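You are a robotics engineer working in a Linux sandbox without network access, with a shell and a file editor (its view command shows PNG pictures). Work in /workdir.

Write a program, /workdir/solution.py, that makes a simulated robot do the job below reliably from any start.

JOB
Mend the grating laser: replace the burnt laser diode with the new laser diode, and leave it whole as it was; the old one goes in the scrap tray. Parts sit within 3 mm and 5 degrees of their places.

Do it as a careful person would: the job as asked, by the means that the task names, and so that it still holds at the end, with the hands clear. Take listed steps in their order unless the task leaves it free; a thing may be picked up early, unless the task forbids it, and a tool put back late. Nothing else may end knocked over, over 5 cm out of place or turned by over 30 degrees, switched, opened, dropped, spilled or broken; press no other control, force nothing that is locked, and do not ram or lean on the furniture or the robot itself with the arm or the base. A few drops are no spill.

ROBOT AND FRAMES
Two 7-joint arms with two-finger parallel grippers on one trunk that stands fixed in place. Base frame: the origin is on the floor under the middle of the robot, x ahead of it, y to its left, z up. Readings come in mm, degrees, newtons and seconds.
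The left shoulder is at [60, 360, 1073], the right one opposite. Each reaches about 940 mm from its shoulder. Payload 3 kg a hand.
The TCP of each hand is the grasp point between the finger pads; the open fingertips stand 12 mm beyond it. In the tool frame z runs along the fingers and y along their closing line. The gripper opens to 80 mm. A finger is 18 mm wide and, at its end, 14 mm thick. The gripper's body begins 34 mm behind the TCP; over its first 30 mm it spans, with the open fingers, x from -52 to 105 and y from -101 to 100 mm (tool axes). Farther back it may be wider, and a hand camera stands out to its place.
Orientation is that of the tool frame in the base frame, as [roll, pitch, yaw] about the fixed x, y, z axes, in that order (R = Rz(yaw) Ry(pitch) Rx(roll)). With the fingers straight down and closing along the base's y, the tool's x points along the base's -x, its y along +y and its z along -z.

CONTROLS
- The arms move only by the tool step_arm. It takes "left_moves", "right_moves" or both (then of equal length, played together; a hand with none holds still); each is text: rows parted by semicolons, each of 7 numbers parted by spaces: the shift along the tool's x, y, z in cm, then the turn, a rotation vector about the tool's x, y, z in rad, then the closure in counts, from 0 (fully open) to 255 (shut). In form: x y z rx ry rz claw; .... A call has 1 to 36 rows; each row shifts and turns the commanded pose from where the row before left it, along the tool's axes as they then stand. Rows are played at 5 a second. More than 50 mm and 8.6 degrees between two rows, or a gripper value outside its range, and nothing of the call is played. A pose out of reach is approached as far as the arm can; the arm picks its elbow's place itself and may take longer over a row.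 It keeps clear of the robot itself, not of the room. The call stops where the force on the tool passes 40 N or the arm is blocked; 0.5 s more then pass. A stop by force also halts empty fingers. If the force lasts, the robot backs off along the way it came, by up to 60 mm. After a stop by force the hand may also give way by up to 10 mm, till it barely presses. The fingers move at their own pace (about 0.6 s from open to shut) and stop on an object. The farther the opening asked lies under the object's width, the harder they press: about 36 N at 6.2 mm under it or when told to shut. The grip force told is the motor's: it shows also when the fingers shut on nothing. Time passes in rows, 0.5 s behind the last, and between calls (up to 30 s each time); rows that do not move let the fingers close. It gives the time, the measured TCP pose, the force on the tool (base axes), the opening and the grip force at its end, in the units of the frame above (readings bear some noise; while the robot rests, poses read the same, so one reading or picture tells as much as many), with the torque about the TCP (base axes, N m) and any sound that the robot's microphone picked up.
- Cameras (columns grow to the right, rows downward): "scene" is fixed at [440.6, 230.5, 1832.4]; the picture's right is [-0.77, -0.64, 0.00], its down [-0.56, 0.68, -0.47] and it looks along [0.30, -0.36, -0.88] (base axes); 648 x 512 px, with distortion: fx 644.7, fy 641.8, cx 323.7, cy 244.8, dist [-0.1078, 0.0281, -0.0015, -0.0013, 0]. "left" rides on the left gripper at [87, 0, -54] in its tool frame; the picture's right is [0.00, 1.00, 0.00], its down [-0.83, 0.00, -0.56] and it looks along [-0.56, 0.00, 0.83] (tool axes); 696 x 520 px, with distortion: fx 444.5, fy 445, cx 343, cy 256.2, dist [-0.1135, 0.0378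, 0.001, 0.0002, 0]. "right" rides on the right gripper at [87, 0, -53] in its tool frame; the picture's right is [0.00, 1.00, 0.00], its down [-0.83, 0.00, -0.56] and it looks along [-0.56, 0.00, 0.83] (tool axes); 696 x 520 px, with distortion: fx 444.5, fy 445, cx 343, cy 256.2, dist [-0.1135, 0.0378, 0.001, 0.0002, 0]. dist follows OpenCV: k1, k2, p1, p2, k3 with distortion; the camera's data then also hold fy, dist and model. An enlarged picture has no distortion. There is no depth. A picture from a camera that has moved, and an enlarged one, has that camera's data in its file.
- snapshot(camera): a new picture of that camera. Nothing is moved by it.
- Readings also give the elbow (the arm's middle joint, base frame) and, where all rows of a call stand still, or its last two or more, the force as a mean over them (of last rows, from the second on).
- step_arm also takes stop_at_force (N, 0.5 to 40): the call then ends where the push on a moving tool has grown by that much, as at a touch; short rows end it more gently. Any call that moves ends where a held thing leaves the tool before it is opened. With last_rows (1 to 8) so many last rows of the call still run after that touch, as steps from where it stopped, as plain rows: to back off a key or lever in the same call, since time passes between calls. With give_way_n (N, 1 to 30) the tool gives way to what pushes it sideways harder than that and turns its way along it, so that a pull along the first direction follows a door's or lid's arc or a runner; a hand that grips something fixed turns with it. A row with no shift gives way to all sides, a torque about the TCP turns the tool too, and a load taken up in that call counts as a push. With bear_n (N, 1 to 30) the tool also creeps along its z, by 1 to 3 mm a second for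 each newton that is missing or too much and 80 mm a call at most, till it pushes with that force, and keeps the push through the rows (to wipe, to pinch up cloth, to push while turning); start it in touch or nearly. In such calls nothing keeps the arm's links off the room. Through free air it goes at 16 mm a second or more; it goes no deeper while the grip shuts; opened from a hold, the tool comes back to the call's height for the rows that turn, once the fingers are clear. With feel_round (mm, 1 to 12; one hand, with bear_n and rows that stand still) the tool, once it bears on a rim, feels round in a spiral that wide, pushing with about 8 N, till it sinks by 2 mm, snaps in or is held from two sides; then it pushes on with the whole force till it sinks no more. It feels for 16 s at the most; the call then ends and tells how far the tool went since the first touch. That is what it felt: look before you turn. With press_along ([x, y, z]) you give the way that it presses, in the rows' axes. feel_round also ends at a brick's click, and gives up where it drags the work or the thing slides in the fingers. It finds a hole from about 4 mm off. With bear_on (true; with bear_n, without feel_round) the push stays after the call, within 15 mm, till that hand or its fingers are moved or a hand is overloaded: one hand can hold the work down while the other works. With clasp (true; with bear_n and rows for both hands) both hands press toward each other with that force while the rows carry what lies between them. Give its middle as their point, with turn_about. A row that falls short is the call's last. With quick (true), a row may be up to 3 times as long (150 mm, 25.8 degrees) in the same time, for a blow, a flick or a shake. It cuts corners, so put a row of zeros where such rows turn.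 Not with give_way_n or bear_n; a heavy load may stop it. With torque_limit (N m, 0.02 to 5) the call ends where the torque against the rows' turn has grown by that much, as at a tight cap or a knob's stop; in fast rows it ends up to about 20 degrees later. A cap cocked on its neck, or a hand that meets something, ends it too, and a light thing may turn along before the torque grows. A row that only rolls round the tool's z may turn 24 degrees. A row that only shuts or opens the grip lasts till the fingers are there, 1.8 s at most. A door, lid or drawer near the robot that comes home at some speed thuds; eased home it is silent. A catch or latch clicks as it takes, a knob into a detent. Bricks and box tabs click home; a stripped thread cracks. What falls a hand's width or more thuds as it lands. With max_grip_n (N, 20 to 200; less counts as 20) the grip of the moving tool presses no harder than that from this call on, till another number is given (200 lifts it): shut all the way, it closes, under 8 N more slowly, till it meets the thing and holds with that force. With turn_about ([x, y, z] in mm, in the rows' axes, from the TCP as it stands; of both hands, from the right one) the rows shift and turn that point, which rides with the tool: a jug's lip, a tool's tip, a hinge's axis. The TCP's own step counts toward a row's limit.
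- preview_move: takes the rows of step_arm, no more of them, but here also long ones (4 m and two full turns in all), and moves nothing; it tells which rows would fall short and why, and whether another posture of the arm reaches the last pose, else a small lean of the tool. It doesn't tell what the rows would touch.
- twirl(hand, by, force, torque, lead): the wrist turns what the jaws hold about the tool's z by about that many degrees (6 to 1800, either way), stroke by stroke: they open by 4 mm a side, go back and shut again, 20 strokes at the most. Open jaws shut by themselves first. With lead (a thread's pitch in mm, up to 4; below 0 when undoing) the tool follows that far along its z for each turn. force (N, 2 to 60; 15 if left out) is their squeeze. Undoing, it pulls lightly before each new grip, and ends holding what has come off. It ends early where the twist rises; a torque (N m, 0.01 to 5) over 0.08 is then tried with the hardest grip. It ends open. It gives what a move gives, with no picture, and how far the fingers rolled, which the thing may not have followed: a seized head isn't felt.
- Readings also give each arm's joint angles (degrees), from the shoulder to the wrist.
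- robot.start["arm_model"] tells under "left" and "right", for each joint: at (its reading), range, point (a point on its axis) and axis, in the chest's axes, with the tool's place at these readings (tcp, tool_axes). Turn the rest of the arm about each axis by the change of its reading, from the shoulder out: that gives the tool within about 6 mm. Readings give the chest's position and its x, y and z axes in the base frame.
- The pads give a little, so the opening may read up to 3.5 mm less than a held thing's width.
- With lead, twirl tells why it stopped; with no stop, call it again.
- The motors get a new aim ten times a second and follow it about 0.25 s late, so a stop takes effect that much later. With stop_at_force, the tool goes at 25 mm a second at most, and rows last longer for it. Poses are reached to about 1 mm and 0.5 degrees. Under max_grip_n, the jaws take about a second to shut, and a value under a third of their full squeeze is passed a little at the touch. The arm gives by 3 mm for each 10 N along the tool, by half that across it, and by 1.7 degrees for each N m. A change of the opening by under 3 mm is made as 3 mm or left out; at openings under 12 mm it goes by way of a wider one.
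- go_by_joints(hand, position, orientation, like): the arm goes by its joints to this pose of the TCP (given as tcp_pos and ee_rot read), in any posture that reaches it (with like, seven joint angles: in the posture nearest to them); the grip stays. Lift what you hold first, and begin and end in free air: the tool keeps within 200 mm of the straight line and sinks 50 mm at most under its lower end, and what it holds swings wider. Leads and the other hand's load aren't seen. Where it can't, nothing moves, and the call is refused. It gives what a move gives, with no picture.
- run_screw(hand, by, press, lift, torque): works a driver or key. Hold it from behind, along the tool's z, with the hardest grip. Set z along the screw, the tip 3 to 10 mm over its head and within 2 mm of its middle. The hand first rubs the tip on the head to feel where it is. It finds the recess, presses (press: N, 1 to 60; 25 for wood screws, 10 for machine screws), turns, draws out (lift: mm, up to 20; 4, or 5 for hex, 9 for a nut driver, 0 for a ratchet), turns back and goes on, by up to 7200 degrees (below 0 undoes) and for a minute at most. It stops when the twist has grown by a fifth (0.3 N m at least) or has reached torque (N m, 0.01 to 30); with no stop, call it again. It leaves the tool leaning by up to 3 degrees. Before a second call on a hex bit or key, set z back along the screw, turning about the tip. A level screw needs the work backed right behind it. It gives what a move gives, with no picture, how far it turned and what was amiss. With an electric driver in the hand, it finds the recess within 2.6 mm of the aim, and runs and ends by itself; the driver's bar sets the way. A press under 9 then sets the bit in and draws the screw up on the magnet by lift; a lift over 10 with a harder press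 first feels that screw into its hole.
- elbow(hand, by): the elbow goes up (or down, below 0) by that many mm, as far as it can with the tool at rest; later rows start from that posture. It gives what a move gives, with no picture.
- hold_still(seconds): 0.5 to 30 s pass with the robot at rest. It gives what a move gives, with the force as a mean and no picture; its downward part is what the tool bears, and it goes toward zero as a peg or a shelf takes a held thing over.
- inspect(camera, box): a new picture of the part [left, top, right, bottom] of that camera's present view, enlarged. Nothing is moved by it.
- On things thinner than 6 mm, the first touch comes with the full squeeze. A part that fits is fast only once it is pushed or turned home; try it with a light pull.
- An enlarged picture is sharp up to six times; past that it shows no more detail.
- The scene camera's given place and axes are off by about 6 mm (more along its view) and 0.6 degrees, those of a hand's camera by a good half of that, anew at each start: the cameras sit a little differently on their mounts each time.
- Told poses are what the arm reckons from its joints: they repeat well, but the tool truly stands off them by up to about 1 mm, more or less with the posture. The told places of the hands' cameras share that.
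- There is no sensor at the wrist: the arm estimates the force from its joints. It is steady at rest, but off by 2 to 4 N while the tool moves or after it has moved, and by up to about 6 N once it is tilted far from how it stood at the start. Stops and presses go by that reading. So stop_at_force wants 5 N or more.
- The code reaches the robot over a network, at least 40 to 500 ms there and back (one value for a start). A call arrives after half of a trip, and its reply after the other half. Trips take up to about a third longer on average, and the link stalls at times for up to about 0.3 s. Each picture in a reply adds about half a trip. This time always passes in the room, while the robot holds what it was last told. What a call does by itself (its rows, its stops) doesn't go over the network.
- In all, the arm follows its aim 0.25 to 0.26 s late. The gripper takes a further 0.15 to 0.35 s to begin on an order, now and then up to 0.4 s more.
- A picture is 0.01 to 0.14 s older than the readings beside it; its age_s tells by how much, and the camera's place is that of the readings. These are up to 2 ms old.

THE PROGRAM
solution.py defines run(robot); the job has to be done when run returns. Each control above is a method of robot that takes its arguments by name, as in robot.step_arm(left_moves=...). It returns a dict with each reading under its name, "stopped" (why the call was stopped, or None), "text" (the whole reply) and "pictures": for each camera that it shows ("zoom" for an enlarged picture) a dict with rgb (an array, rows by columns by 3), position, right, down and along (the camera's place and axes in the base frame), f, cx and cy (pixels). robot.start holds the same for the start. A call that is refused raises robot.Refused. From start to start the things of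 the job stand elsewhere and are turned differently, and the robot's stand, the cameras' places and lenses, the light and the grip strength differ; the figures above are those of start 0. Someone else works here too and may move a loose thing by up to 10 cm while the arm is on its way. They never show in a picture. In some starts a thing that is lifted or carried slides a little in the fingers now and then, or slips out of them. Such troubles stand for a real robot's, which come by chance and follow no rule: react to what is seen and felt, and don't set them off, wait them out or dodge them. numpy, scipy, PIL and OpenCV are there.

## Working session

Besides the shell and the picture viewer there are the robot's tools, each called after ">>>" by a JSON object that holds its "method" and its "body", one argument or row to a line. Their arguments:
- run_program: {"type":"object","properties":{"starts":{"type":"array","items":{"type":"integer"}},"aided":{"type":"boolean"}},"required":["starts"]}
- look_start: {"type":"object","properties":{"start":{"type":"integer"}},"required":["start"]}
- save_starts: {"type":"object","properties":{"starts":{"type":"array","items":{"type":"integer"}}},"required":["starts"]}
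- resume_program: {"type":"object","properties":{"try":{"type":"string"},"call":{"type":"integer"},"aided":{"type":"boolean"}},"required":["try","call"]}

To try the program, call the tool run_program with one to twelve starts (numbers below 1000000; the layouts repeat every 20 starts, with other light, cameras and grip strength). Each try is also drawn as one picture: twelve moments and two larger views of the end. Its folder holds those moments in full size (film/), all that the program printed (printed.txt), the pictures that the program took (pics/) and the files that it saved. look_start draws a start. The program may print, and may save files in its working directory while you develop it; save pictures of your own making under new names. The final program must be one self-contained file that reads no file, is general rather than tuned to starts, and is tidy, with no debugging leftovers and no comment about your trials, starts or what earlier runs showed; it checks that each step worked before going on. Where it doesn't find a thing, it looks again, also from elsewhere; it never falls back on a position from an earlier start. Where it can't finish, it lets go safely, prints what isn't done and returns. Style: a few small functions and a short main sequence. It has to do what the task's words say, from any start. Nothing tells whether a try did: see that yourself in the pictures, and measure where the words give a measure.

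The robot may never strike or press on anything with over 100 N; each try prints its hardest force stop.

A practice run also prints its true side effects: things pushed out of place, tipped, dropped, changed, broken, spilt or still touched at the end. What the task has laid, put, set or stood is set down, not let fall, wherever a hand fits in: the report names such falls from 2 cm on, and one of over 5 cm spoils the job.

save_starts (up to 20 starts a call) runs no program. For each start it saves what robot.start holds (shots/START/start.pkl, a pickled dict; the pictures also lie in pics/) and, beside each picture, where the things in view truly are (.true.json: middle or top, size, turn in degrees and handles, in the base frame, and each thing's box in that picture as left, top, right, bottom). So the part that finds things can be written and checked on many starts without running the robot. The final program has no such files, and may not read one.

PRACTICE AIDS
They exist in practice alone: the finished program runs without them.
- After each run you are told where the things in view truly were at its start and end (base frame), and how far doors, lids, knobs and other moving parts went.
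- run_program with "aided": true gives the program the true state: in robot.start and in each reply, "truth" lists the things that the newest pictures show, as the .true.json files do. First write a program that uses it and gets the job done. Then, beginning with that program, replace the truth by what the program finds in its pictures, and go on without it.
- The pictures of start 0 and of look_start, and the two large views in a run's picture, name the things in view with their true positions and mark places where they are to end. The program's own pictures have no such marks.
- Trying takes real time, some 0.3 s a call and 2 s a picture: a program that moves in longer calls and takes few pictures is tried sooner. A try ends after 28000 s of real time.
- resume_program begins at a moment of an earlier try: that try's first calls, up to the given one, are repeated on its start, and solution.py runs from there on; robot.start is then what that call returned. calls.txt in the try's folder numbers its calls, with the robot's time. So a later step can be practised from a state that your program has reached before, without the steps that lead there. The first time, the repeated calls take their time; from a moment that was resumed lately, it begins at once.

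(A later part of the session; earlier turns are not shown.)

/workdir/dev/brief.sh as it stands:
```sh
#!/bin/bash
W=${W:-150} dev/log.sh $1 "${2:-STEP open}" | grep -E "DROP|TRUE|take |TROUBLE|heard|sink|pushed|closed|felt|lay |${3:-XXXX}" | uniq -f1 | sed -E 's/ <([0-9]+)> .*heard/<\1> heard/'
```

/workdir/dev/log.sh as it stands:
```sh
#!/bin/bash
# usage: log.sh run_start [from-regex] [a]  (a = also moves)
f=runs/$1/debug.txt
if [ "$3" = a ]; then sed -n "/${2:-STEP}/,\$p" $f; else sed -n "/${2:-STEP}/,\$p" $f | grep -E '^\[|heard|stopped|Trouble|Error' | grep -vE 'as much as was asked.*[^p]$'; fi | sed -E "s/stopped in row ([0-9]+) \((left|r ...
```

>>> {"method": "run_program", "body": {
  "starts": [110,111,113,117,112,138,47,54,56,119],
  "aided": true
}}

```text
start 110: the program ran to its end; ended at 492 s after 227 calls; force stops 1, the hardest at 40 N; side effects: none; picture: runs/042_start110/film.png
truly, at the start (base frame, mm): grating laser middle [756.0, 15.0, 895.0], turned -147.0 degrees; laser hood middle [755.0, 17.0, 932.0], turned -147.0 degrees; new laser diode middle [670.0, 145.0, 878.0], turned 97.0 degrees; ecdl scrap top [591.0, 15.0, 874.0], turned -90.0 degrees; ball driver middle [647.0, 313.0, 881.0], turned 80.0 degrees; diode holder middle [615.0, 122.0, 879.0], turned -90.0 degrees; white lint-free cloth middle [732.0, -198.0, 871.0], its own corners [[615.0, -329.0, 874.0], [854.0, -317.0, 871.0], [844.0, -75.0, 871.0], [605.0, -87.0, 871.0]], 100% lying open; scrap tray middle [591.0, 15.0, 881.0], turned -90.0 degrees; cap middle [970.0, 300.0, 999.0], turned 0.0 degrees; lab bottle middle [970.0, 300.0, 938.0], turned 0.0 degrees; top optics cabinet drawer middle [732.0, 500.0, 744.0], slid to 0.0 (shut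 0.0, open 445.0)
truly, at the end (base frame, mm): grating laser middle [755.0, 14.0, 895.0], turned -146.0 degrees; laser hood middle [754.0, 15.0, 932.0], turned -146.0 degrees; new laser diode middle [780.0, 31.0, 924.0], turned 73.0 degrees; burnt laser diode middle [596.0, 16.0, 882.0], turned 95.0 degrees; ecdl scrap top [591.0, 15.0, 874.0], turned -90.0 degrees; white lint-free cloth middle [732.0, -198.0, 871.0], its own corners [[615.0, -329.0, 874.0], [854.0, -317.0, 871.0], [844.0, -75.0, 871.0], [605.0, -87.0, 871.0]], 100% lying open; scrap tray middle [591.0, 15.0, 881.0], turned -90.0 degrees; ball driver middle [647.0, 313.0, 881.0], turned 80.0 degrees
truly, parts that move: top optics cabinet drawer slides from 0 (shut) to 445 (open) mm: 0 at the start, 0 to 0 on the way, 0 at the end; top tool cabinet drawer slides from 0 (shut) to 445 (open) mm: 0 at the start, 0 to 0 on the way, 0 at the end; second tool cabinet drawer slides from 0 (shut) to 445 (open) mm: 0 at the start, 0 to 0 on the way, 0 at the end; second optics cabinet drawer slides from 0 (shut) to 445 (open) mm: 0 at the start, 0 to 0 on the way, 0 at the end
close_laser: the hood left the fingers
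The laser is mended.

start 111: the program ran to its end; ended at 361 s after 183 calls; force stops 0; side effects: none; picture: runs/042_start111/film.png
truly, at the start (base frame, mm): grating laser middle [766.0, 10.0, 895.0], turned -97.0 degrees; laser hood middle [765.0, 10.0, 932.0], turned -97.0 degrees; new laser diode middle [656.0, 16.0, 878.0], turned -22.0 degrees; ecdl scrap top [573.0, 30.0, 874.0], turned 140.0 degrees; ball driver middle [647.0, 313.0, 881.0], turned 80.0 degrees; diode holder middle [590.0, 118.0, 879.0], turned -90.0 degrees; scrap tray middle [573.0, 30.0, 881.0], turned 140.0 degrees; white lint-free cloth middle [732.0, -198.0, 871.0], its own corners [[615.0, -329.0, 874.0], [854.0, -317.0, 871.0], [844.0, -75.0, 871.0], [605.0, -87.0, 871.0]], 100% lying open
truly, at the end (base frame, mm): grating laser middle [766.0, 10.0, 895.0], turned -97.0 degrees; laser hood middle [764.0, 9.0, 932.0], turned -97.0 degrees; new laser diode middle [770.0, 39.0, 924.0], turned 152.0 degrees; burnt laser diode middle [576.0, 34.0, 882.0], turned 146.0 degrees; ecdl scrap top [573.0, 30.0, 874.0], turned 140.0 degrees; white lint-free cloth middle [732.0, -198.0, 871.0], its own corners [[615.0, -329.0, 874.0], [854.0, -317.0, 871.0], [844.0, -75.0, 871.0], [605.0, -87.0, 871.0]], 100% lying open; scrap tray middle [573.0, 30.0, 881.0], turned 140.0 degrees; ball driver middle [647.0, 313.0, 881.0], turned 80.0 degrees
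truly, parts that move: top tool cabinet drawer slides from 0 (shut) to 445 (open) mm: 0 at the start, 0 to 0 on the way, 0 at the end; second tool cabinet drawer slides from 0 (shut) to 445 (open) mm: 0 at the start, 0 to 0 on the way, 0 at the end; third tool cabinet drawer slides from 0 (shut) to 445 (open) mm: 0 at the start, 0 to 0 on the way, 0 at the end
The laser is mended.

start 113: the program ran to its end; ended at 435 s after 219 calls; force stops 0; side effects: none; picture: runs/042_start113/film.png
truly, at the start (base frame, mm): grating laser middle [761.0, 71.0, 895.0], turned -90.0 degrees; laser hood middle [760.0, 71.0, 932.0], turned -90.0 degrees; new laser diode middle [615.0, 124.0, 878.0], turned -37.0 degrees; ecdl scrap top [635.0, 49.0, 874.0], turned -174.0 degrees; white lint-free cloth middle [732.0, -148.0, 871.0], its own corners [[615.0, -279.0, 874.0], [854.0, -267.0, 871.0], [844.0, -25.0, 871.0], [605.0, -37.0, 871.0]], 100% lying open; diode holder middle [583.0, 151.0, 879.0], turned -70.0 degrees; ball driver middle [647.0, 363.0, 881.0], turned 80.0 degrees; scrap tray middle [635.0, 49.0, 881.0], turned -174.0 degrees; top tool cabinet drawer middle [732.0, -90.0, 744.0], slid to 0.0 (shut 0.0, open 445.0)
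truly, at the end (base frame, mm): grating laser middle [761.0, 71.0, 895.0], turned -90.0 degrees; laser hood middle [760.0, 71.0, 932.0], turned -90.0 degrees; new laser diode middle [761.0, 101.0, 924.0], turned 70.0 degrees; burnt laser diode middle [635.0, 49.0, 882.0], turned -132.0 degrees; ecdl scrap top [635.0, 49.0, 874.0], turned -174.0 degrees; ball driver middle [647.0, 363.0, 881.0], turned 80.0 degrees; white lint-free cloth middle [730.0, -149.0, 871.0], its own corners [[616.0, -279.0, 874.0], [854.0, -266.0, 871.0], [839.0, -26.0, 871.0], [602.0, -43.0, 871.0]], 100% lying open; scrap tray middle [635.0, 49.0, 881.0], turned -174.0 degrees
truly, parts that move: top tool cabinet drawer slides from 0 (shut) to 445 (open) mm: 0 at the start, 0 to 0 on the way, 0 at the end; second tool cabinet drawer slides from 0 (shut) to 445 (open) mm: 0 at the start, 0 to 0 on the way, 0 at the end; third tool cabinet drawer slides from 0 (shut) to 445 (open) mm: 0 at the start, 0 to 0 on the way, 0 at the end
close_laser: the hood left the fingers
The laser is mended.

start 117: the program ran to its end; ended at 383 s after 193 calls; force stops 0; side effects: none; picture: runs/042_start117/film.png
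truly, at the start (base frame, mm): grating laser middle [752.0, -14.0, 895.0], turned -99.0 degrees; laser hood middle [751.0, -14.0, 932.0], turned -99.0 degrees; new laser diode middle [567.0, 44.0, 878.0], turned 23.0 degrees; ecdl scrap top [591.0, -35.0, 874.0], turned -90.0 degrees; ball driver middle [647.0, 263.0, 881.0], turned 80.0 degrees; diode holder middle [609.0, 67.0, 879.0], turned -92.0 degrees; white lint-free cloth middle [732.0, -248.0, 871.0], its own corners [[615.0, -379.0, 874.0], [854.0, -367.0, 871.0], [844.0, -125.0, 871.0], [605.0, -137.0, 871.0]], 100% lying open; scrap tray middle [591.0, -35.0, 881.0], turned -90.0 degrees; cap middle [970.0, 250.0, 999.0], turned 0.0 degrees; top optics cabinet drawer middle [732.0, 450.0, 744.0], slid to 0.0 (shut 0.0, open 445.0); lab bottle middle [970.0, 250.0, 938.0], turned 0.0 degrees
truly, at the end (base frame, mm): grating laser middle [752.0, -14.0, 895.0], turned -98.0 degrees; laser hood middle [751.0, -13.0, 932.0], turned -98.0 degrees; new laser diode middle [757.0, 16.0, 924.0], turned 117.0 degrees; burnt laser diode middle [596.0, -35.0, 882.0], turned 96.0 degrees; ecdl scrap top [591.0, -35.0, 874.0], turned -90.0 degrees; scrap tray middle [591.0, -35.0, 881.0], turned -90.0 degrees; white lint-free cloth middle [732.0, -248.0, 871.0], its own corners [[615.0, -379.0, 874.0], [854.0, -367.0, 871.0], [844.0, -125.0, 871.0], [605.0, -137.0, 871.0]], 100% lying open
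truly, parts that move: top optics cabinet drawer slides from 0 (shut) to 445 (open) mm: 0 at the start, 0 to 0 on the way, 0 at the end; top tool cabinet drawer slides from 0 (shut) to 445 (open) mm: 0 at the start, 0 to 0 on the way, 0 at the end; second tool cabinet drawer slides from 0 (shut) to 445 (open) mm: 0 at the start, 0 to 0 on the way, 0 at the end; second optics cabinet drawer slides from 0 (shut) to 445 (open) mm: 0 at the start, 0 to 0 on the way, 0 at the end
The laser is mended.

start 112: the program ran to its end; ended at 402 s after 191 calls; force stops 0; side effects: none; picture: runs/042_start112/film.png
truly, at the start (base frame, mm): grating laser middle [756.0, -47.0, 895.0], turned -75.0 degrees; laser hood middle [755.0, -47.0, 932.0], turned -75.0 degrees; new laser diode middle [656.0, -93.0, 878.0], turned 153.0 degrees; ecdl scrap top [591.0, -85.0, 874.0], turned -90.0 degrees; ball driver middle [647.0, 213.0, 881.0], turned 80.0 degrees; scrap tray middle [591.0, -85.0, 881.0], turned -90.0 degrees; diode holder middle [590.0, 18.0, 879.0], turned -90.0 degrees; white lint-free cloth middle [732.0, -298.0, 871.0], its own corners [[615.0, -429.0, 874.0], [854.0, -417.0, 871.0], [844.0, -175.0, 871.0], [605.0, -187.0, 871.0]], 100% lying open
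truly, at the end (base frame, mm): grating laser middle [756.0, -47.0, 895.0], turned -75.0 degrees; laser hood middle [754.0, -48.0, 932.0], turned -75.0 degrees; new laser diode middle [748.0, -18.0, 923.0], turned -148.0 degrees; burnt laser diode middle [596.0, -85.0, 882.0], turned -84.0 degrees; ecdl scrap top [591.0, -85.0, 874.0], turned -90.0 degrees; scrap tray middle [591.0, -85.0, 881.0], turned -90.0 degrees; white lint-free cloth middle [732.0, -298.0, 871.0], its own corners [[615.0, -429.0, 874.0], [854.0, -417.0, 871.0], [844.0, -175.0, 871.0], [605.0, -187.0, 871.0]], 100% lying open; diode holder middle [590.0, 18.0, 879.0], turned -90.0 degrees
truly, parts that move: top tool cabinet drawer slides from 0 (shut) to 445 (open) mm: 0 at the start, 0 to 0 on the way, 0 at the end; second tool cabinet drawer slides from 0 (shut) to 445 (open) mm: 0 at the start, 0 to 0 on the way, 0 at the end; third tool cabinet drawer slides from 0 (shut) to 445 (open) mm: 0 at the start, 0 to 0 on the way, 0 at the end
The laser is mended.

start 138: the program ran to its end; ended at 341 s after 179 calls; force stops 0; side effects: none; picture: runs/042_start138/film.png
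truly, at the start (base frame, mm): grating laser middle [795.0, -117.0, 895.0], turned -144.0 degrees; laser hood middle [794.0, -116.0, 932.0], turned -144.0 degrees; new laser diode middle [641.0, -77.0, 878.0], turned 119.0 degrees; ecdl scrap top [640.0, -163.0, 874.0], turned 84.0 degrees; ball driver middle [697.0, 163.0, 881.0], turned 80.0 degrees; scrap tray middle [640.0, -163.0, 881.0], turned 84.0 degrees; diode holder middle [640.0, -32.0, 879.0], turned -90.0 degrees; cap middle [1020.0, 150.0, 999.0], turned 0.0 degrees; white lint-free cloth middle [782.0, -348.0, 871.0], its own corners [[665.0, -479.0, 874.0], [904.0, -467.0, 871.0], [894.0, -225.0, 871.0], [655.0, -237.0, 871.0]], 100% lying open; lab bottle middle [1020.0, 150.0, 938.0], turned 0.0 degrees
truly, at the end (base frame, mm): grating laser middle [795.0, -117.0, 895.0], turned -144.0 degrees; laser hood middle [794.0, -116.0, 932.0], turned -144.0 degrees; new laser diode middle [820.0, -100.0, 924.0], turned 110.0 degrees; burnt laser diode middle [638.0, -162.0, 882.0], turned 126.0 degrees; ecdl scrap top [640.0, -163.0, 874.0], turned 84.0 degrees; scrap tray middle [640.0, -163.0, 881.0], turned 84.0 degrees; white lint-free cloth middle [782.0, -348.0, 871.0], its own corners [[665.0, -479.0, 874.0], [904.0, -467.0, 871.0], [894.0, -225.0, 871.0], [655.0, -237.0, 871.0]], 100% lying open
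truly, parts that move: top tool cabinet drawer slides from 0 (shut) to 445 (open) mm: 0 at the start, 0 to 0 on the way, 0 at the end; second tool cabinet drawer slides from 0 (shut) to 445 (open) mm: 0 at the start, 0 to 0 on the way, 0 at the end
The laser is mended.

start 47: the program ran to its end; ended at 397 s after 199 calls; force stops 0; side effects: none; picture: runs/042_start47/film.png
truly, at the start (base frame, mm): grating laser middle [799.0, -126.0, 895.0], turned -86.0 degrees; laser hood middle [797.0, -126.0, 932.0], turned -86.0 degrees; new laser diode middle [892.0, -66.0, 878.0], turned 29.0 degrees; ecdl scrap top [660.0, -131.0, 874.0], turned 92.0 degrees; scrap tray middle [660.0, -131.0, 881.0], turned 92.0 degrees; white lint-free cloth middle [832.0, -348.0, 871.0], its own corners [[715.0, -479.0, 874.0], [954.0, -467.0, 871.0], [944.0, -225.0, 871.0], [705.0, -237.0, 871.0]], 100% lying open; diode holder middle [690.0, -32.0, 879.0], turned -90.0 degrees; ball driver middle [747.0, 163.0, 881.0], turned 80.0 degrees
truly, at the end (base frame, mm): grating laser middle [799.0, -126.0, 895.0], turned -87.0 degrees; laser hood middle [797.0, -126.0, 932.0], turned -87.0 degrees; new laser diode middle [797.0, -96.0, 924.0], turned -132.0 degrees; burnt laser diode middle [665.0, -133.0, 882.0], turned 86.0 degrees; ecdl scrap top [660.0, -131.0, 874.0], turned 92.0 degrees; scrap tray middle [660.0, -131.0, 881.0], turned 92.0 degrees; white lint-free cloth middle [832.0, -348.0, 871.0], its own corners [[716.0, -479.0, 874.0], [954.0, -467.0, 871.0], [944.0, -225.0, 871.0], [705.0, -238.0, 871.0]], 100% lying open
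truly, parts that move: top tool cabinet drawer slides from 0 (shut) to 445 (open) mm: 0 at the start, 0 to 0 on the way, 0 at the end; second tool cabinet drawer slides from 0 (shut) to 445 (open) mm: 0 at the start, 0 to 0 on the way, 0 at the end; top optics cabinet drawer slides from 0 (shut) to 445 (open) mm: 0 at the start, 0 to 0 on the way, 0 at the end
The laser is mended.

start 54: the program ran to its end; ended at 333 s after 186 calls; force stops 0; side effects: none; picture: runs/042_start54/film.png
truly, at the start (base frame, mm): grating laser middle [759.0, -26.0, 895.0], turned -58.0 degrees; laser hood middle [757.0, -27.0, 932.0], turned -58.0 degrees; new laser diode middle [658.0, 96.0, 878.0], turned -83.0 degrees; ecdl scrap top [570.0, -26.0, 874.0], turned 31.0 degrees; ball driver middle [647.0, 263.0, 881.0], turned 80.0 degrees; scrap tray middle [570.0, -26.0, 881.0], turned 31.0 degrees; diode holder middle [590.0, 68.0, 879.0], turned -90.0 degrees; white lint-free cloth middle [732.0, -248.0, 871.0], its own corners [[615.0, -379.0, 874.0], [854.0, -367.0, 871.0], [844.0, -125.0, 871.0], [605.0, -137.0, 871.0]], 100% lying open
truly, at the end (base frame, mm): grating laser middle [759.0, -26.0, 895.0], turned -58.0 degrees; laser hood middle [757.0, -26.0, 932.0], turned -58.0 degrees; new laser diode middle [743.0, -1.0, 924.0], turned 64.0 degrees; burnt laser diode middle [571.0, -20.0, 882.0], turned -155.0 degrees; ecdl scrap top [570.0, -26.0, 874.0], turned 31.0 degrees; scrap tray middle [570.0, -26.0, 881.0], turned 31.0 degrees; white lint-free cloth middle [732.0, -248.0, 871.0], its own corners [[615.0, -379.0, 874.0], [854.0, -367.0, 871.0], [844.0, -125.0, 871.0], [605.0, -137.0, 871.0]], 100% lying open
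truly, parts that move: top tool cabinet drawer slides from 0 (shut) to 445 (open) mm: 0 at the start, 0 to 0 on the way, 0 at the end; second tool cabinet drawer slides from 0 (shut) to 445 (open) mm: 0 at the start, 0 to 0 on the way, 0 at the end; top optics cabinet drawer slides from 0 (shut) to 445 (open) mm: 0 at the start, 0 to 0 on the way, 0 at the end; second optics cabinet drawer slides from 0 (shut) to 445 (open) mm: 0 at the start, 0 to 0 on the way, 0 at the end
The laser is mended.

start 56: the program ran to its end; ended at 397 s after 183 calls; force stops 0; side effects: none; picture: runs/042_start56/film.png
truly, at the start (base frame, mm): grating laser middle [731.0, -49.0, 895.0], turned -93.0 degrees; laser hood middle [730.0, -49.0, 932.0], turned -93.0 degrees; new laser diode middle [691.0, 86.0, 878.0], turned 140.0 degrees; ecdl scrap top [591.0, -35.0, 874.0], turned -90.0 degrees; ball driver middle [647.0, 263.0, 881.0], turned 80.0 degrees; diode holder middle [590.0, 68.0, 879.0], turned -90.0 degrees; cap middle [970.0, 250.0, 999.0], turned 0.0 degrees; scrap tray middle [591.0, -35.0, 881.0], turned -90.0 degrees; white lint-free cloth middle [732.0, -248.0, 871.0], its own corners [[615.0, -379.0, 874.0], [854.0, -367.0, 871.0], [844.0, -125.0, 871.0], [605.0, -137.0, 871.0]], 100% lying open; lab bottle middle [970.0, 250.0, 938.0], turned 0.0 degrees; top optics cabinet drawer middle [732.0, 450.0, 744.0], slid to 0.0 (shut 0.0, open 445.0)
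truly, at the end (base frame, mm): grating laser middle [731.0, -49.0, 895.0], turned -93.0 degrees; laser hood middle [729.0, -49.0, 932.0], turned -93.0 degrees; new laser diode middle [733.0, -19.0, 924.0], turned -103.0 degrees; burnt laser diode middle [596.0, -37.0, 882.0], turned 96.0 degrees; ecdl scrap top [591.0, -35.0, 874.0], turned -90.0 degrees; white lint-free cloth middle [732.0, -248.0, 871.0], its own corners [[615.0, -379.0, 874.0], [854.0, -367.0, 871.0], [844.0, -125.0, 871.0], [605.0, -137.0, 871.0]], 100% lying open; scrap tray middle [591.0, -35.0, 881.0], turned -90.0 degrees
truly, parts that move: top optics cabinet drawer slides from 0 (shut) to 445 (open) mm: 0 at the start, 0 to 0 on the way, 0 at the end; top tool cabinet drawer slides from 0 (shut) to 445 (open) mm: 0 at the start, 0 to 0 on the way, 0 at the end; second tool cabinet drawer slides from 0 (shut) to 445 (open) mm: 0 at the start, 0 to 0 on the way, 0 at the end; second optics cabinet drawer slides from 0 (shut) to 445 (open) mm: 0 at the start, 0 to 0 on the way, 0 at the end
The laser is mended.

start 119: the program ran to its end; ended at 348 s after 191 calls; force stops 0; side effects: none; picture: runs/042_start119/film.png
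truly, at the start (base frame, mm): grating laser middle [769.0, 84.0, 895.0], turned -90.0 degrees; laser hood middle [767.0, 85.0, 932.0], turned -90.0 degrees; new laser diode middle [657.0, 166.0, 878.0], turned -102.0 degrees; ecdl scrap top [581.0, 82.0, 874.0], turned 170.0 degrees; white lint-free cloth middle [732.0, -148.0, 871.0], its own corners [[615.0, -279.0, 874.0], [854.0, -267.0, 871.0], [844.0, -25.0, 871.0], [605.0, -37.0, 871.0]], 100% lying open; ball driver middle [647.0, 363.0, 881.0], turned 80.0 degrees; diode holder middle [590.0, 168.0, 879.0], turned -90.0 degrees; scrap tray middle [581.0, 82.0, 881.0], turned 170.0 degrees; laser leaflet middle [980.0, -48.0, 1003.0], turned -89.0 degrees; cap middle [970.0, 350.0, 999.0], turned 0.0 degrees; top tool cabinet drawer middle [732.0, -90.0, 744.0], slid to 0.0 (shut 0.0, open 445.0); lab bottle middle [970.0, 350.0, 938.0], turned 0.0 degrees
truly, at the end (base frame, mm): grating laser middle [769.0, 84.0, 895.0], turned -90.0 degrees; laser hood middle [767.0, 84.0, 932.0], turned -90.0 degrees; new laser diode middle [769.0, 114.0, 924.0], turned 38.0 degrees; burnt laser diode middle [579.0, 86.0, 882.0], turned -3.0 degrees; ecdl scrap top [581.0, 82.0, 874.0], turned 170.0 degrees; ball driver middle [647.0, 363.0, 881.0], turned 80.0 degrees; white lint-free cloth middle [732.0, -148.0, 871.0], its own corners [[615.0, -279.0, 874.0], [854.0, -267.0, 871.0], [844.0, -25.0, 871.0], [605.0, -37.0, 871.0]], 100% lying open; scrap tray middle [581.0, 82.0, 881.0], turned 170.0 degrees
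truly, parts that move: top tool cabinet drawer slides from 0 (shut) to 445 (open) mm: 0 at the start, 0 to 0 on the way, 0 at the end; second tool cabinet drawer slides from 0 (shut) to 445 (open) mm: 0 at the start, 0 to 0 on the way, 0 at the end; top optics cabinet drawer slides from 0 (shut) to 445 (open) mm: 0 at the start, 0 to 0 on the way, 0 at the end; third tool cabinet drawer slides from 0 (shut) to 445 (open) mm: 0 at the start, 0 to 0 on the way, 0 at the end
The laser is mended.
```

```bash
cd /workdir; W=200 dev/log.sh 042_start110 "STEP close" a | cut -c1-210 | head -90; grep -n "stopped" runs/042_start110/debug.txt | grep -v "as much as was asked" | cut -c1-400
```

```text
[170] STEP close_laser 0 
 <171> l t 349.9 n 3 [782. 36.7 985.5] [179.7 44.7 105.7] F [-0.6 0.7 -1.3] w 0.0 J [2 41 24 85 37 36 -84] 
 <172> l t 354.9 n 21 [491.5 240.7 1199.3] [179.8 7.9 138.3] F [0.8 0.1 0.5] w 80.0 J [-1 -26 13 127 10 72 -34] 
 <173> l t 356.3 n 3 [492.3 243.8 1199.3] [179.8 7.9 137.8] F [-0.6 0.6 -0.6] w 80.0 J [-2 -26 12 127 10 72 -35] 
 <174> r t 360.5 n 17 [493.4 -216.5 1198.6] [180. 7.7 -138. ] F [0.7 -2.9 3.2] w 80.0 J [14 -23 3 126 5 71 -27] 
[176] look right hood 0.79 0.66 [765.2 -197.6 871.1] yaw 32.1 z [0.013, 0.003, 1.0] ERR [-5.4 -3.5 0.6] ty -147.0 s41
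[178] look right laser 0.80 0.70 [756.2 15.5 868.1] yaw -147.6 ERR [0.2 0.5 -1.9] ty -147.0 s42
[179] way hood right 10.1 [766.1 -197.4 944.4 32.1 9.3 0.3] 32 20 
 <180> l t 368.1 n 14 [509.7 540.4 1181.3] [-179.8 0.4 150.1] F [1.1 1.1 0.8] w 80.0 J [-14 -14 -7 118 -1 76 -51] 
 <181> r t 372.5 n 18 [766.7 -197. 1005.8] [179.7 9.7 -147.9] F [-2.1 -2.8 1.2] w 80.0 J [11 30 1 88 4 53 -22] 
[182] look right hood 0.91 0.91 [769.6 -196.1 869.9] yaw 32.4 z [0.01, 0.0, 1.0] ERR [-1. -2.1 -0.6] ty -147.0 s43
[183] way hood right 12.8 [770.3 -196.1 943.3 32.3 9.5 0.3] 32 20 
 <184> r t 376.0 n 1 [766.7 -197. 1005.8] [179.7 9.7 -147.9] F [-1.9 -2.7 1.3] w 31.5 J [11 30 1 88 4 53 -22] 
 <185> r t 377.6 n 4 [769.6 -196. 967. ] [179.7 9.7 -147.9] F [0.2 -0.5 1.4] w 31.5 J [11 33 1 90 4 49 -22] 
 <186> r t 380.5 n 10 [771.2 -195.8 944.1] [179.6 9.4 -147.5] F [-1.3 -0.4 3.5] w 31.5 J [11 35 1 90 4 47 -23] sf7 
 <187> r t 382.1 n 1 [771.2 -195.8 944. ] [179.6 9.3 -147.5] F [-1.3 -0.4 3.4] w 28.5 J [11 35 1 90 4 47 -23] 
 <188> r t 383.5 n 1 [771.2 -195.8 944. ] [179.6 9.3 -147.5] F [-1.2 -0.2 3.4] w 25.5 J [11 35 1 90 4 47 -23] 
 <189> r t 385.1 n 1 [771.2 -195.8 944. ] [179.6 9.3 -147.5] F [-1.2 -0.4 3.6] w 22.5 J [11 35 1 90 4 47 -23] 
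 <190> r t 386.5 n 1 [771.3 -195.9 944. ] [179.6 9.3 -147.5] F [-1. -0.8 3.6] w 13.8 J [11 35 1 90 4 47 -23] 
[190] take hood short 0.8 width 13.8 
 <191> r t 388.3 n 5 [771. -196.4 963.7] [179.6 9.3 -147.5] F [0.7 -1.1 -1.5] w 13.8 J [11 34 1 89 4 49 -22] 
[191] carry hood 13.3 [755.8 14.6 967.2 32.4 10. 0. ] 
 <192> r t 389.8 n 15 [770.6 -189. 1023.7] [179.6 9.3 -147.6] F [0.7 -2.1 0.3] w 0.0 J [12 30 2 85 3 56 -21] stopped in row 4 (right hand): the held thing left the tool; the commanded pose is now the 
[192] TROUBLE the hood left the fingers 
 <193> r t 391.2 n 3 [770.8 -188.3 1038.6] [179.6 9.3 -147.5] F [-0.4 -1.4 0.7] w 0.0 J [12 30 2 84 3 58 -21] 
 <194> r t 395.4 n 17 [492.7 -216. 1198.5] [-179.9 8. -138.1] F [0.9 -1.8 1.2] w 80.0 J [13 -24 4 126 5 70 -27] 
[194] STEP close_laser 1 
[196] look right hood 0.65 0.69 [758.7 -199.4 873.8] yaw -147.4 z [0.024, -0.003, 1.0] ERR [-8.3 -3.5 3.3] ty -147.0 s44
[198] look right laser 0.80 0.73 [756.3 16. 868. ] yaw -147.5 ERR [0.3 1. -2. ] ty -147.0 s45
 <199> r t 405.1 n 15 [510.3 -541. 1182.7] [180. -0.1 -149.7] F [0.4 0.4 2.7] w 80.0 J [-2 -15 -18 117 -5 77 -48] 
 <200> l t 411.7 n 29 [757.5 16.7 987.1] [179.9 -0.3 150.1] F [0. 0.7 0.1] w 80.0 J [20 52 12 52 -10 77 0] 
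[202] look left laser 0.77 0.72 [755.5 16.4 869.6] yaw -147.2 ERR [-0.5 1.4 -0.4] ty -147.0 s46
[203] way hood right 9.3 [760.5 -199.6 947.1 32.5 8.9 0.9] 32 20 
 <204> l t 419.6 n 21 [492.1 244.1 1197.8] [180. 8.2 138. ] F [0.5 1.3 0.3] w 80.0 J [5 -25 7 128 8 71 -32] 
 <205> l t 423.1 n 14 [510. 540.1 1183.1] [179.9 0. 150. ] F [0.4 -0.6 -0.4] w 80.0 J [-8 -14 -12 118 -3 76 -49] 
 <206> r t 428.6 n 23 [762. -200.2 1007.4] [179. 9. -147.8] F [0.1 -0.1 2. ] w 80.0 J [14 29 -2 89 6 54 -24] 
[207] look right hood 0.93 0.90 [766.6 -198.1 870. ] yaw 33.0 z [0.011, 0.001, 1.0] ERR [-1. -2. -0.5] ty -147.0 s47
[208] way hood right 12.8 [767.4 -198. 943.4 32.9 9.4 0.3] 32 20 
 <209> r t 433.8 n 1 [762. -200.2 1007.5] [179. 9. -147.8] F [0.2 -0.1 2. ] w 31.5 J [14 29 -2 89 6 54 -24] 
 <210> r t 435.4 n 4 [767.3 -198.3 967.5] [179.6 9.5 -147.2] F [-1.4 0. 1.4] w 31.5 J [14 32 -2 90 6 49 -24] 
 <211> r t 438.2 n 10 [767.2 -198. 942.5] [-179.9 9.4 -147.1] F [0.7 -0.7 1.8] w 31.5 J [14 34 -2 91 6 46 -24] sf7 
 <212> r t 439.8 n 1 [767.2 -198. 942.5] [-179.9 9.4 -147.1] F [0.5 -0.5 1.7] w 28.5 J [14 34 -2 91 6 46 -24] 
 <213> r t 441.4 n 1 [767.2 -198. 942.5] [-179.9 9.4 -147.1] F [0.8 -0.6 1.8] w 25.5 J [14 34 -2 91 6 46 -24] 
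 <214> r t 442.9 n 1 [767.2 -198. 942.5] [-179.9 9.4 -147.1] F [0.6 -0.6 1.9] w 22.5 J [14 34 -2 91 6 46 -24] 
 <215> r t 444.3 n 1 [767.2 -198.1 942.5] [-180. 9.4 -147.1] F [0.9 -0.5 2.2] w 13.9 J [14 34 -2 91 6 46 -24] 
[215] take hood short -0.9 width 13.9 
 <216> r t 446.1 n 5 [766.9 -198.2 963. ] [-179.9 9.3 -147.1] F [1.2 -0.9 -2.2] w 13.9 J [14 33 -2 90 6 48 -24] 
[216] carry hood 13.3 [755.3 16.2 965.7 32.8 10. 0. ] 
 <217> r t 450.0 n 15 [755.3 16.1 1028.1] [179.6 10.1 -146.8] F [0. -1.8 -2. ] w 13.9 J [27 43 1 64 0 63 -5] 
[218] grip hood 0.64 [1.1 0.4 -0.3] yaw -0.3 z [-0.009, -0.003, 1.0] ERR [-0.1 -1.9 -1.2] ty -147.0 tilt 1 s48
 <219> r t 453.5 n 3 [755.2 15.7 1023.6] [-179.6 9.2 -147. ] F [-0.1 -0.8 -1.2] w 13.9 J [28 44 1 63 0 64 -4] 
 <220> r t 459.1 n 26 [754.9 15.6 970.7] [-179.6 9.5 -147.1] F [0.2 -1.8 -0.7] w 13.9 J [29 46 -1 68 2 57 -5] sf6 TOUCH24 
[220] sink hood short 4.7 [-0.1 -0.3 4.7 -0.2 0. -0.2] 
 <221> r t 477.0 n 9 [753.2 12.5 964.9] [-180. 10.1 -145.6] F [-0.6 -1.2 6.5] w 13.9 J [28 45 0 70 1 55 -7] {'bear_n': 10, 'feel_round': 4} 
 <222> r t 479.6 n 9 [753.1 12.4 965. ] [-180. 10.2 -145.5] F [2.6 0.6 -1.4] w 13.9 J [28 45 0 70 1 55 -7] {'bear_n': 2} 
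[222] felt [-1.9 -3.5 -1. 1.4 0.7 0.2] 
 <223> r t 481.4 n 1 [753.2 12.4 965. ] [-180. 10.2 -145.6] F [-1.3 -2.5 2.2] w 22.9 J [28 45 0 70 1 55 -7] 
 <224> r t 483.6 n 7 [753.3 12.6 1010.9] [179.9 9.8 -144.8] F [-0.6 -0.1 -0.4] w 22.9 J [28 43 1 66 1 61 -8] 
[225] look right hood 0.89 0.89 [752.2 12.5 893.5] yaw 34.0 z [0.008, -0.003, 1.0] ERR [-1.5 -2.7 -0. ] ty -146.0 s49
[225] closed [-5. -1.5 0.3] yaw 1.2 z [0.005, -0.007, 1.0] 
[225] STEP regroup 0 
 <226> r t 486.0 n 3 [753.3 12.6 1011. ] [179.9 9.8 -144.8] F [-0.6 -0.3 -0.4] w 22.9 J [28 43 1 66 1 61 -8] 
 <227> r t 491.4 n 20 [492.4 -216.2 1198.6] [179.9 7.9 -138.3] F [-0.4 -1. 1.1] w 79.6 J [20 -24 -3 126 2 70 -25] 
149:    <147> l t 305.6 n 9 [779.3  41.3 939.9] [-179.    51.   105.9] F [-1.2  1.9 -0.6] w 14.8 J [ -3  46  28  86  46  34 -97] {'bear_n': 10, 'feel_round': 4} stopped in row 9 (left hand): it sank and bears again, or is held from two sides; the commanded pose is now the measured one
171:    <164> l t 337.0 n 9 [781.8  35.9 956.1] [179.7  44.7 105.8] F [ 1.   1.1 -0.8] w 0.0 J [  2  44  24  85  38  34 -86] {'bear_n': 30} stopped in row 6 (left hand): the force on the tool passed its limit at 40 N (the readings are from after the stop); the commanded pose is now the measured one heard: snap
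201:    <192> r t 389.8 n 15 [ 770.6 -189.  1023.7] [ 179.6    9.3 -147.6] F [ 0.7 -2.1  0.3] w 0.0 J [ 12  30   2  85   3  56 -21]  stopped in row 4 (right hand): the held thing left the tool; the commanded pose is now the measured one
```

```bash
cd /workdir && for s in 111 113 117 112 138 47 54 56 119; do echo == $s; dev/brief.sh 042_start$s | cut -c1-120; done
```

```text
== 111
[27] take hood short 0.1 width 14.0 
[34] lay hood short -1.0 
[64] take burnt diode short 0.4 width 15.1 
<70> heard: pop
[82] lay burnt diode short -0.2 
[113] take new diode short -0.6 width 34.2 
[119] lay new diode short 0.5 
[134] take new diode short 0.1 width 14.9 
[142] sink new diode short 8.2 [-0.1 -0.1 8.2 0.4 0.1 -0.4] 
[144] felt [1.4 0.3 4.9 -0.9 0.1 -1.3] 
<145> heard: snap
[145] pushed 24 0 True 
[173] take hood short -0.7 width 14.0 
[178] sink hood short 0.4 [-0.2 -0. 0.4 -0.1 -0.2 0.1] 
[181] closed [0.7 -0. 0. ] yaw -0.2 z [0.001, 0.002, 1.0] 
== 113
[30] take hood short -0.4 width 51.8 
[37] lay hood short 3.5 
[66] take burnt diode short -0.2 width 14.9 
<73> heard: pop
[84] lay burnt diode short -1.2 
[118] take new diode short 0.5 width 34.6 
[127] lay new diode short 1.2 
[142] take new diode short 0.7 width 14.9 
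[150] sink new diode short 7.3 [0.4 0.2 7.3 -0.2 0.3 0.4] 
[151] pushed 24 0 False 
<152> heard: snap
[152] pushed 24 1.5 True 
[180] take hood short -0.6 width 52.1 
[182] TROUBLE the hood left the fingers 
[209] take hood short -0.1 width 52.1 
[214] sink hood short 0.3 [-0.3 0.5 0.3 0. 0.3 -0.2] 
[217] closed [-0.8 -0.9 -1.3] yaw -0.3 z [-0.001, 0.001, 1.0] 
== 117
[28] take hood short -0.3 width 13.9 
[35] lay hood short -1.3 
[68] take burnt diode short -0.3 width 15.0 
<74> heard: pop
[86] lay burnt diode short 1.0 
[122] take new diode short 0.1 width 14.6 
[128] lay new diode short -0.6 
[143] take new diode short 0.4 width 14.8 
[151] sink new diode short 9.0 [-0.2 -0.1 9. -0.2 0.2 0.2] 
[153] felt [0.3 0.7 1.5 1.6 1.2 -1.4] 
<154> heard: snap
[154] pushed 24 0 True 
[181] take hood short 0.9 width 13.9 
[186] sink hood short 5.5 [0.2 0.9 5.5 0. -0. -0. ] 
[188] felt [1.9 3. -0.1 0.1 0.1 -0.3] 
[191] closed [-2.7 1.8 -0.2] yaw 0.2 z [-0.004, -0.001, 1.0] 
== 112
[27] take hood short -0.0 width 13.9 
[34] lay hood short 0.8 
[64] take burnt diode short 0.6 width 14.8 
<71> heard: pop
[83] lay burnt diode short 0.3 
[113] take new diode short -0.9 width 34.4 
[119] lay new diode short 1.1 
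[134] take new diode short 0.9 width 14.8 
[141] sink new diode short 7.9 [-0.1 -0. 7.9 0. 0.3 -0.1] 
[143] felt [1.4 2.2 4.3 -1.5 0.7 -0.5] 
[144] pushed 24 0 False 
[145] pushed 24 1.5 False 
<158> heard: snap
[158] pushed 30 0 True 
[181] take hood short -0.5 width 14.0 
[186] sink hood short 0.1 [-1.1 -0. 0.1 0.1 0.1 -0. ] 
[189] closed [-0.5 0.5 0.2] yaw -0.1 z [0.003, -0.0, 1.0] 
== 138
[27] take hood short 0.2 width 14.0 
[34] lay hood short 1.0 
[62] take burnt diode short 0.2 width 14.8 
<68> heard: pop
[80] lay burnt diode short 1.3 
[113] take new diode short -0.0 width 34.3 
[119] lay new diode short 1.8 
[134] take new diode short 0.0 width 15.2 
[142] sink new diode short 9.6 [-0.2 0.6 9.6 0.1 0.1 -0.2] 
[144] felt [-1.1 0.3 4.5 -0.6 1. 1. ] 
<145> heard: snap
[145] pushed 24 0 True 
[169] take hood short 0.4 width 14.0 
[174] sink hood short 0.6 [-0.1 0. 0.6 0. 0.1 -0.2] 
[177] closed [0.3 0.4 0.4] yaw -0.0 z [-0.004, -0.002, 1.0] 
== 47
[30] take hood short -0.3 width 14.0 
[39] lay hood short -0.8 
[69] take burnt diode short -0.1 width 15.0 
<75> heard: pop
[87] lay burnt diode short 0.2 
[117] take new diode short 0.1 width 34.2 
[124] lay new diode short 1.0 
[141] take new diode short 0.3 width 15.0 
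[148] sink new diode short 9.6 [-0.1 -0.4 9.6 -0. 0.2 0.1] 
[150] felt [0.2 -1.3 2.4 0.7 0.8 1. ] 
[151] pushed 24 0 False 
[152] pushed 24 1.5 False 
<165> heard: snap
[165] pushed 30 0 True 
[189] take hood short 0.2 width 14.0 
[194] sink hood short 0.0 [-0.2 0.4 0. -0.2 0. 0.3] 
[197] closed [1.4 0.3 0.2] yaw -0.3 z [0.004, 0.001, 1.0] 
== 54
[27] take hood short 0.2 width 13.8 
[34] lay hood short 0.3 
[63] take burnt diode short 0.6 width 14.9 
<69> heard: pop
[81] lay burnt diode short 0.0 
[114] take new diode short 0.1 width 14.9 
[120] lay new diode short -0.2 
[135] take new diode short 0.8 width 15.1 
[143] sink new diode short 7.2 [0. 0.3 7.2 -0.4 0. 0.2] 
<144> heard: snap
[144] pushed 24 0 True 
[174] take hood short 0.8 width 13.8 
[179] sink hood short 5.8 [0.5 -0.1 5.8 -0.3 0.1 -0.4] 
[181] felt [2.4 1.6 -0.2 -0.3 0.5 -0.4] 
[184] closed [-0.4 2.6 0.7] yaw 0.1 z [0.002, 0.002, 1.0] 
== 56
[27] take hood short 0.5 width 13.9 
[34] lay hood short 1.9 
[65] take burnt diode short -0.8 width 14.9 
<71> heard: pop
[83] lay burnt diode short 0.0 
[117] take new diode short 0.4 width 14.9 
[123] lay new diode short -0.1 
[138] take new diode short -0.3 width 14.9 
[146] sink new diode short 7.3 [0.4 -0.1 7.3 0.4 0. -0.3] 
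[147] pushed 24 0 False 
<148> heard: snap
[148] pushed 24 1.5 True 
[173] take hood short -0.1 width 13.9 
[178] sink hood short 0.2 [0.4 0.3 0.2 -0.1 -0.2 0.1] 
[181] closed [0.6 0.3 0.2] yaw -0.1 z [-0.006, 0.0, 1.0] 
== 119
[28] take hood short 0.3 width 51.7 
[35] lay hood short 4.1 
[65] take burnt diode short 0.3 width 15.0 
<71> heard: pop
[91] lay burnt diode short -6.1 
[122] take new diode short -0.6 width 15.0 
[128] lay new diode short 0.8 
[143] take new diode short -0.5 width 15.0 
[151] sink new diode short 9.8 [-0.2 -0.1 9.8 -0.1 -0. 0. ] 
[153] felt [-0.8 0.2 5.1 -1.3 0.5 1.4] 
<154> heard: snap
[154] pushed 24 0 True 
[181] take hood short 0.2 width 52.0 
[186] sink hood short 0.9 [0.1 -0.7 0.9 -0.1 0.5 0.1] 
[189] closed [-1.1 -0.6 -1.2] yaw -0.2 z [-0.002, 0.003, 1.0] 
```

```bash
cd /workdir && W=230 dev/log.sh 042_start110 "sink new" a | head -32 | cut -c1-230; echo; W=200 dev/log.sh 042_start112 "thumb" a | head -8;  W=200 dev/log.sh 042_start47 "thumb" a | head -8
```

```text
[146] sink new diode short 7.7 [0.3 0.1 7.7 0.3 -0. -0.5] 
 <147> l t 305.6 n 9 [779.3 41.3 939.9] [-179. 51. 105.9] F [-1.2 1.9 -0.6] w 14.8 J [-3 46 28 86 46 34 -97] {'bear_n': 10, 'feel_round': 4} stopped in row 9 (left hand): it sank and bears again, or is held from two sides; the com
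 <148> l t 308.1 n 9 [779.3 41.3 939.9] [-178.9 51. 105.8] F [-3. 1.4 1.9] w 14.8 J [-3 46 28 86 46 34 -97] {'bear_n': 2} 
[148] felt [0.6 1.1 5.5 1.2 0.8 -1.7] 
 <149> l t 310.7 n 9 [779. 41.4 938.3] [-179.5 51.6 105.2] F [-7.5 3.4 24.8] w 15.0 J [-3 46 29 86 47 33 -98] {'bear_n': 24} 
[149] pushed 24 0 False 
 <150> l t 313.3 n 9 [779.2 41.2 938. ] [-179.7 51.6 105.2] F [-5. 1.8 22.2] w 15.0 J [-3 46 29 86 47 33 -98] {'bear_n': 24} 
[150] pushed 24 1.5 False 
 <151> l t 315.9 n 9 [779.4 41. 938.1] [-179.1 51. 105.8] F [0.1 0.7 0.1] w 15.0 J [-3 46 29 86 46 33 -97] {'bear_n': 2} 
[151] inserted [0.7 0.8 3.7 1.2 0.8 -1.5] 
 <152> l t 317.3 n 1 [779.8 40.7 936.7] [-179.1 51. 105.8] F [-0.5 1.1 -0.8] w 24.0 J [-3 46 29 86 46 33 -97] 
 <153> l t 319.6 n 7 [779.9 41.1 982.2] [-179.1 51. 105.8] F [0.1 1.9 0.3] w 24.0 J [-3 42 28 86 45 36 -93] 
[154] way new diode left 13.8 [779.5 40.3 936.7 -74.9 44. 0. ] 25 83 
 <155> l t 321.3 n 3 [779.9 41.1 982. ] [-179.1 51. 105.8] F [0.2 2. 0.4] w 24.0 J [-3 42 28 86 45 36 -93] 
 <156> l t 323.9 n 6 [779.7 40.2 997.4] [-179.6 44.1 105.3] F [0. 1.1 -1.4] w 80.0 J [2 40 23 84 37 39 -83] 
[158] look left new diode 0.73 0.64 [781. 34.2 932. ] yaw -74.2 ERR [-1. 2.2 -0. ] ty 72.0 tilt 3 s37
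[159] look left laser 0.73 0.74 [755.8 16.2 868.8] yaw -147.0 ERR [-0.2 1.2 -1.2] ty -147.0 s38
[160] way new diode left 13.8 [779. 41.2 937. -74.2 44. 0. ] 25 82 
[160] in socket new diode [-1. -1.4 4.4] 
 <161> l t 331.0 n 1 [779.7 40.4 997. ] [180. 44. 105.1] F [-0.3 1.6 -1.4] w 0.0 J [2 40 23 84 37 39 -84] 
 <162> l t 332.6 n 4 [780.6 36. 970.6] [180. 44. 105.6] F [0.3 0.9 0.2] w 0.0 J [2 42 23 84 37 36 -85] 
 <163> l t 335.1 n 9 [780.5 35.7 959.8] [-180. 44. 106.1] F [0.8 3.3 -1.2] w 0.0 J [2 43 23 85 38 35 -85] sf7 TOUCH8 
[163] thumb short 2.0 [780.5 36. 957.8 -74.2 44. 0. ] 
 <164> l t 337.0 n 9 [781.8 35.9 956.1] [179.7 44.7 105.8] F [1. 1.1 -0.8] w 0.0 J [2 44 24 85 38 34 -86] {'bear_n': 30} stopped in row 6 (left hand): the force on the tool passed its limit at 40 N (the readings are from after the
[164] pushed 30 0 True 
 <165> l t 339.6 n 9 [781.5 36. 956.1] [179.6 44.8 105.7] F [-0.6 0.9 3.1] w 0.1 J [2 44 24 85 38 34 -87] {'bear_n': 2} 
 <166> l t 341.6 n 6 [781.3 35.2 983.6] [179.7 44.7 105.7] F [-0.4 0.8 -1. ] w 0.0 J [2 41 24 85 37 36 -84] 
 <167> l t 343.0 n 3 [782. 36.7 985.6] [179.6 44.7 105.7] F [-0.5 0.5 -1.3] w 0.0 J [2 41 24 84 37 36 -84] 
[169] look left new diode 0.63 0.62 [781.2 32.6 928.4] yaw -76.3 ERR [0.2 0.6 -0.6] ty 72.0 tilt 1 s39
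[170] look left laser 0.64 0.66 [755.8 16.3 869.4] yaw -146.9 ERR [-0.2 1.3 -0.6] ty -147.0 s40
[170] in socket new diode [-0.2 0.2 0.3] 
[170] STEP close_laser 0 

[157] thumb short 1.6 [746.9 -18.6 959.3 44.2 44. 0. ] 
 <158> r t 336.7 n 9 [747.8 -18.7 955.7] [-179.3 45.2 -135.4] F [-4.5 0.9 30.8] w 0.0 J [1 39 30 103 12 -1 -39] {'bear_n': 30} heard: snap
[158] pushed 30 0 True 
 <159> r t 339.3 n 9 [747.3 -18.6 955.9] [179.8 43.9 -135.9] F [-2.1 1.2 1.4] w 0.0 J [2 38 29 103 13 1 -38] {'bear_n': 2} 
 <160> r t 341.2 n 6 [747. -18.6 985.6] [179.9 43.9 -135.9] F [-3.2 -0.2 1.9] w 0.0 J [2 35 28 103 13 4 -37] 
[162] look right new diode 0.63 0.68 [747.6 -17.8 927.6] yaw 36.8 ERR [-0.4 0.2 -1.4] ty -148.0 s37
[162] look right laser 0.72 0.72 [755.9 -46.4 868.5] yaw -74.9 ERR [-0.1 0.6 -1.5] ty -75.0 s38
[162] in socket new diode [0.2 -0.6 0.4] 
[164] thumb short 2.2 [796.7 -96.7 956. 57.9 44. 0. ] 
 <165> r t 335.1 n 9 [798.3 -96.7 956. ] [-178.9 44.7 -121.5] F [-2.7 0.3 31.4] w 0.0 J [-4 41 27 92 38 20 -78] {'bear_n': 30} heard: snap
[165] pushed 30 0 True 
 <166> r t 337.6 n 9 [796.6 -96.4 956.2] [-179.8 43.9 -122.1] F [-0.2 0. 2.6] w 0.0 J [-4 40 27 92 37 21 -77] {'bear_n': 2} 
 <167> r t 339.4 n 6 [796.5 -96.3 985.1] [-179.9 43.9 -122.1] F [-1. -1. -1.1] w 0.0 J [-3 38 26 92 36 24 -74] 
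[169] look right new diode 0.76 0.68 [796.8 -96.1 927.9] yaw 53.2 ERR [-0.2 -0.1 -1.1] ty -132.0 s40
[169] look right laser 0.79 0.79 [798.7 -126.1 868.9] yaw -86.6 ERR [-0.3 -0.1 -1.1] ty -87.0 s41
[169] in socket new diode [-0. -0.1 0.3] 
```

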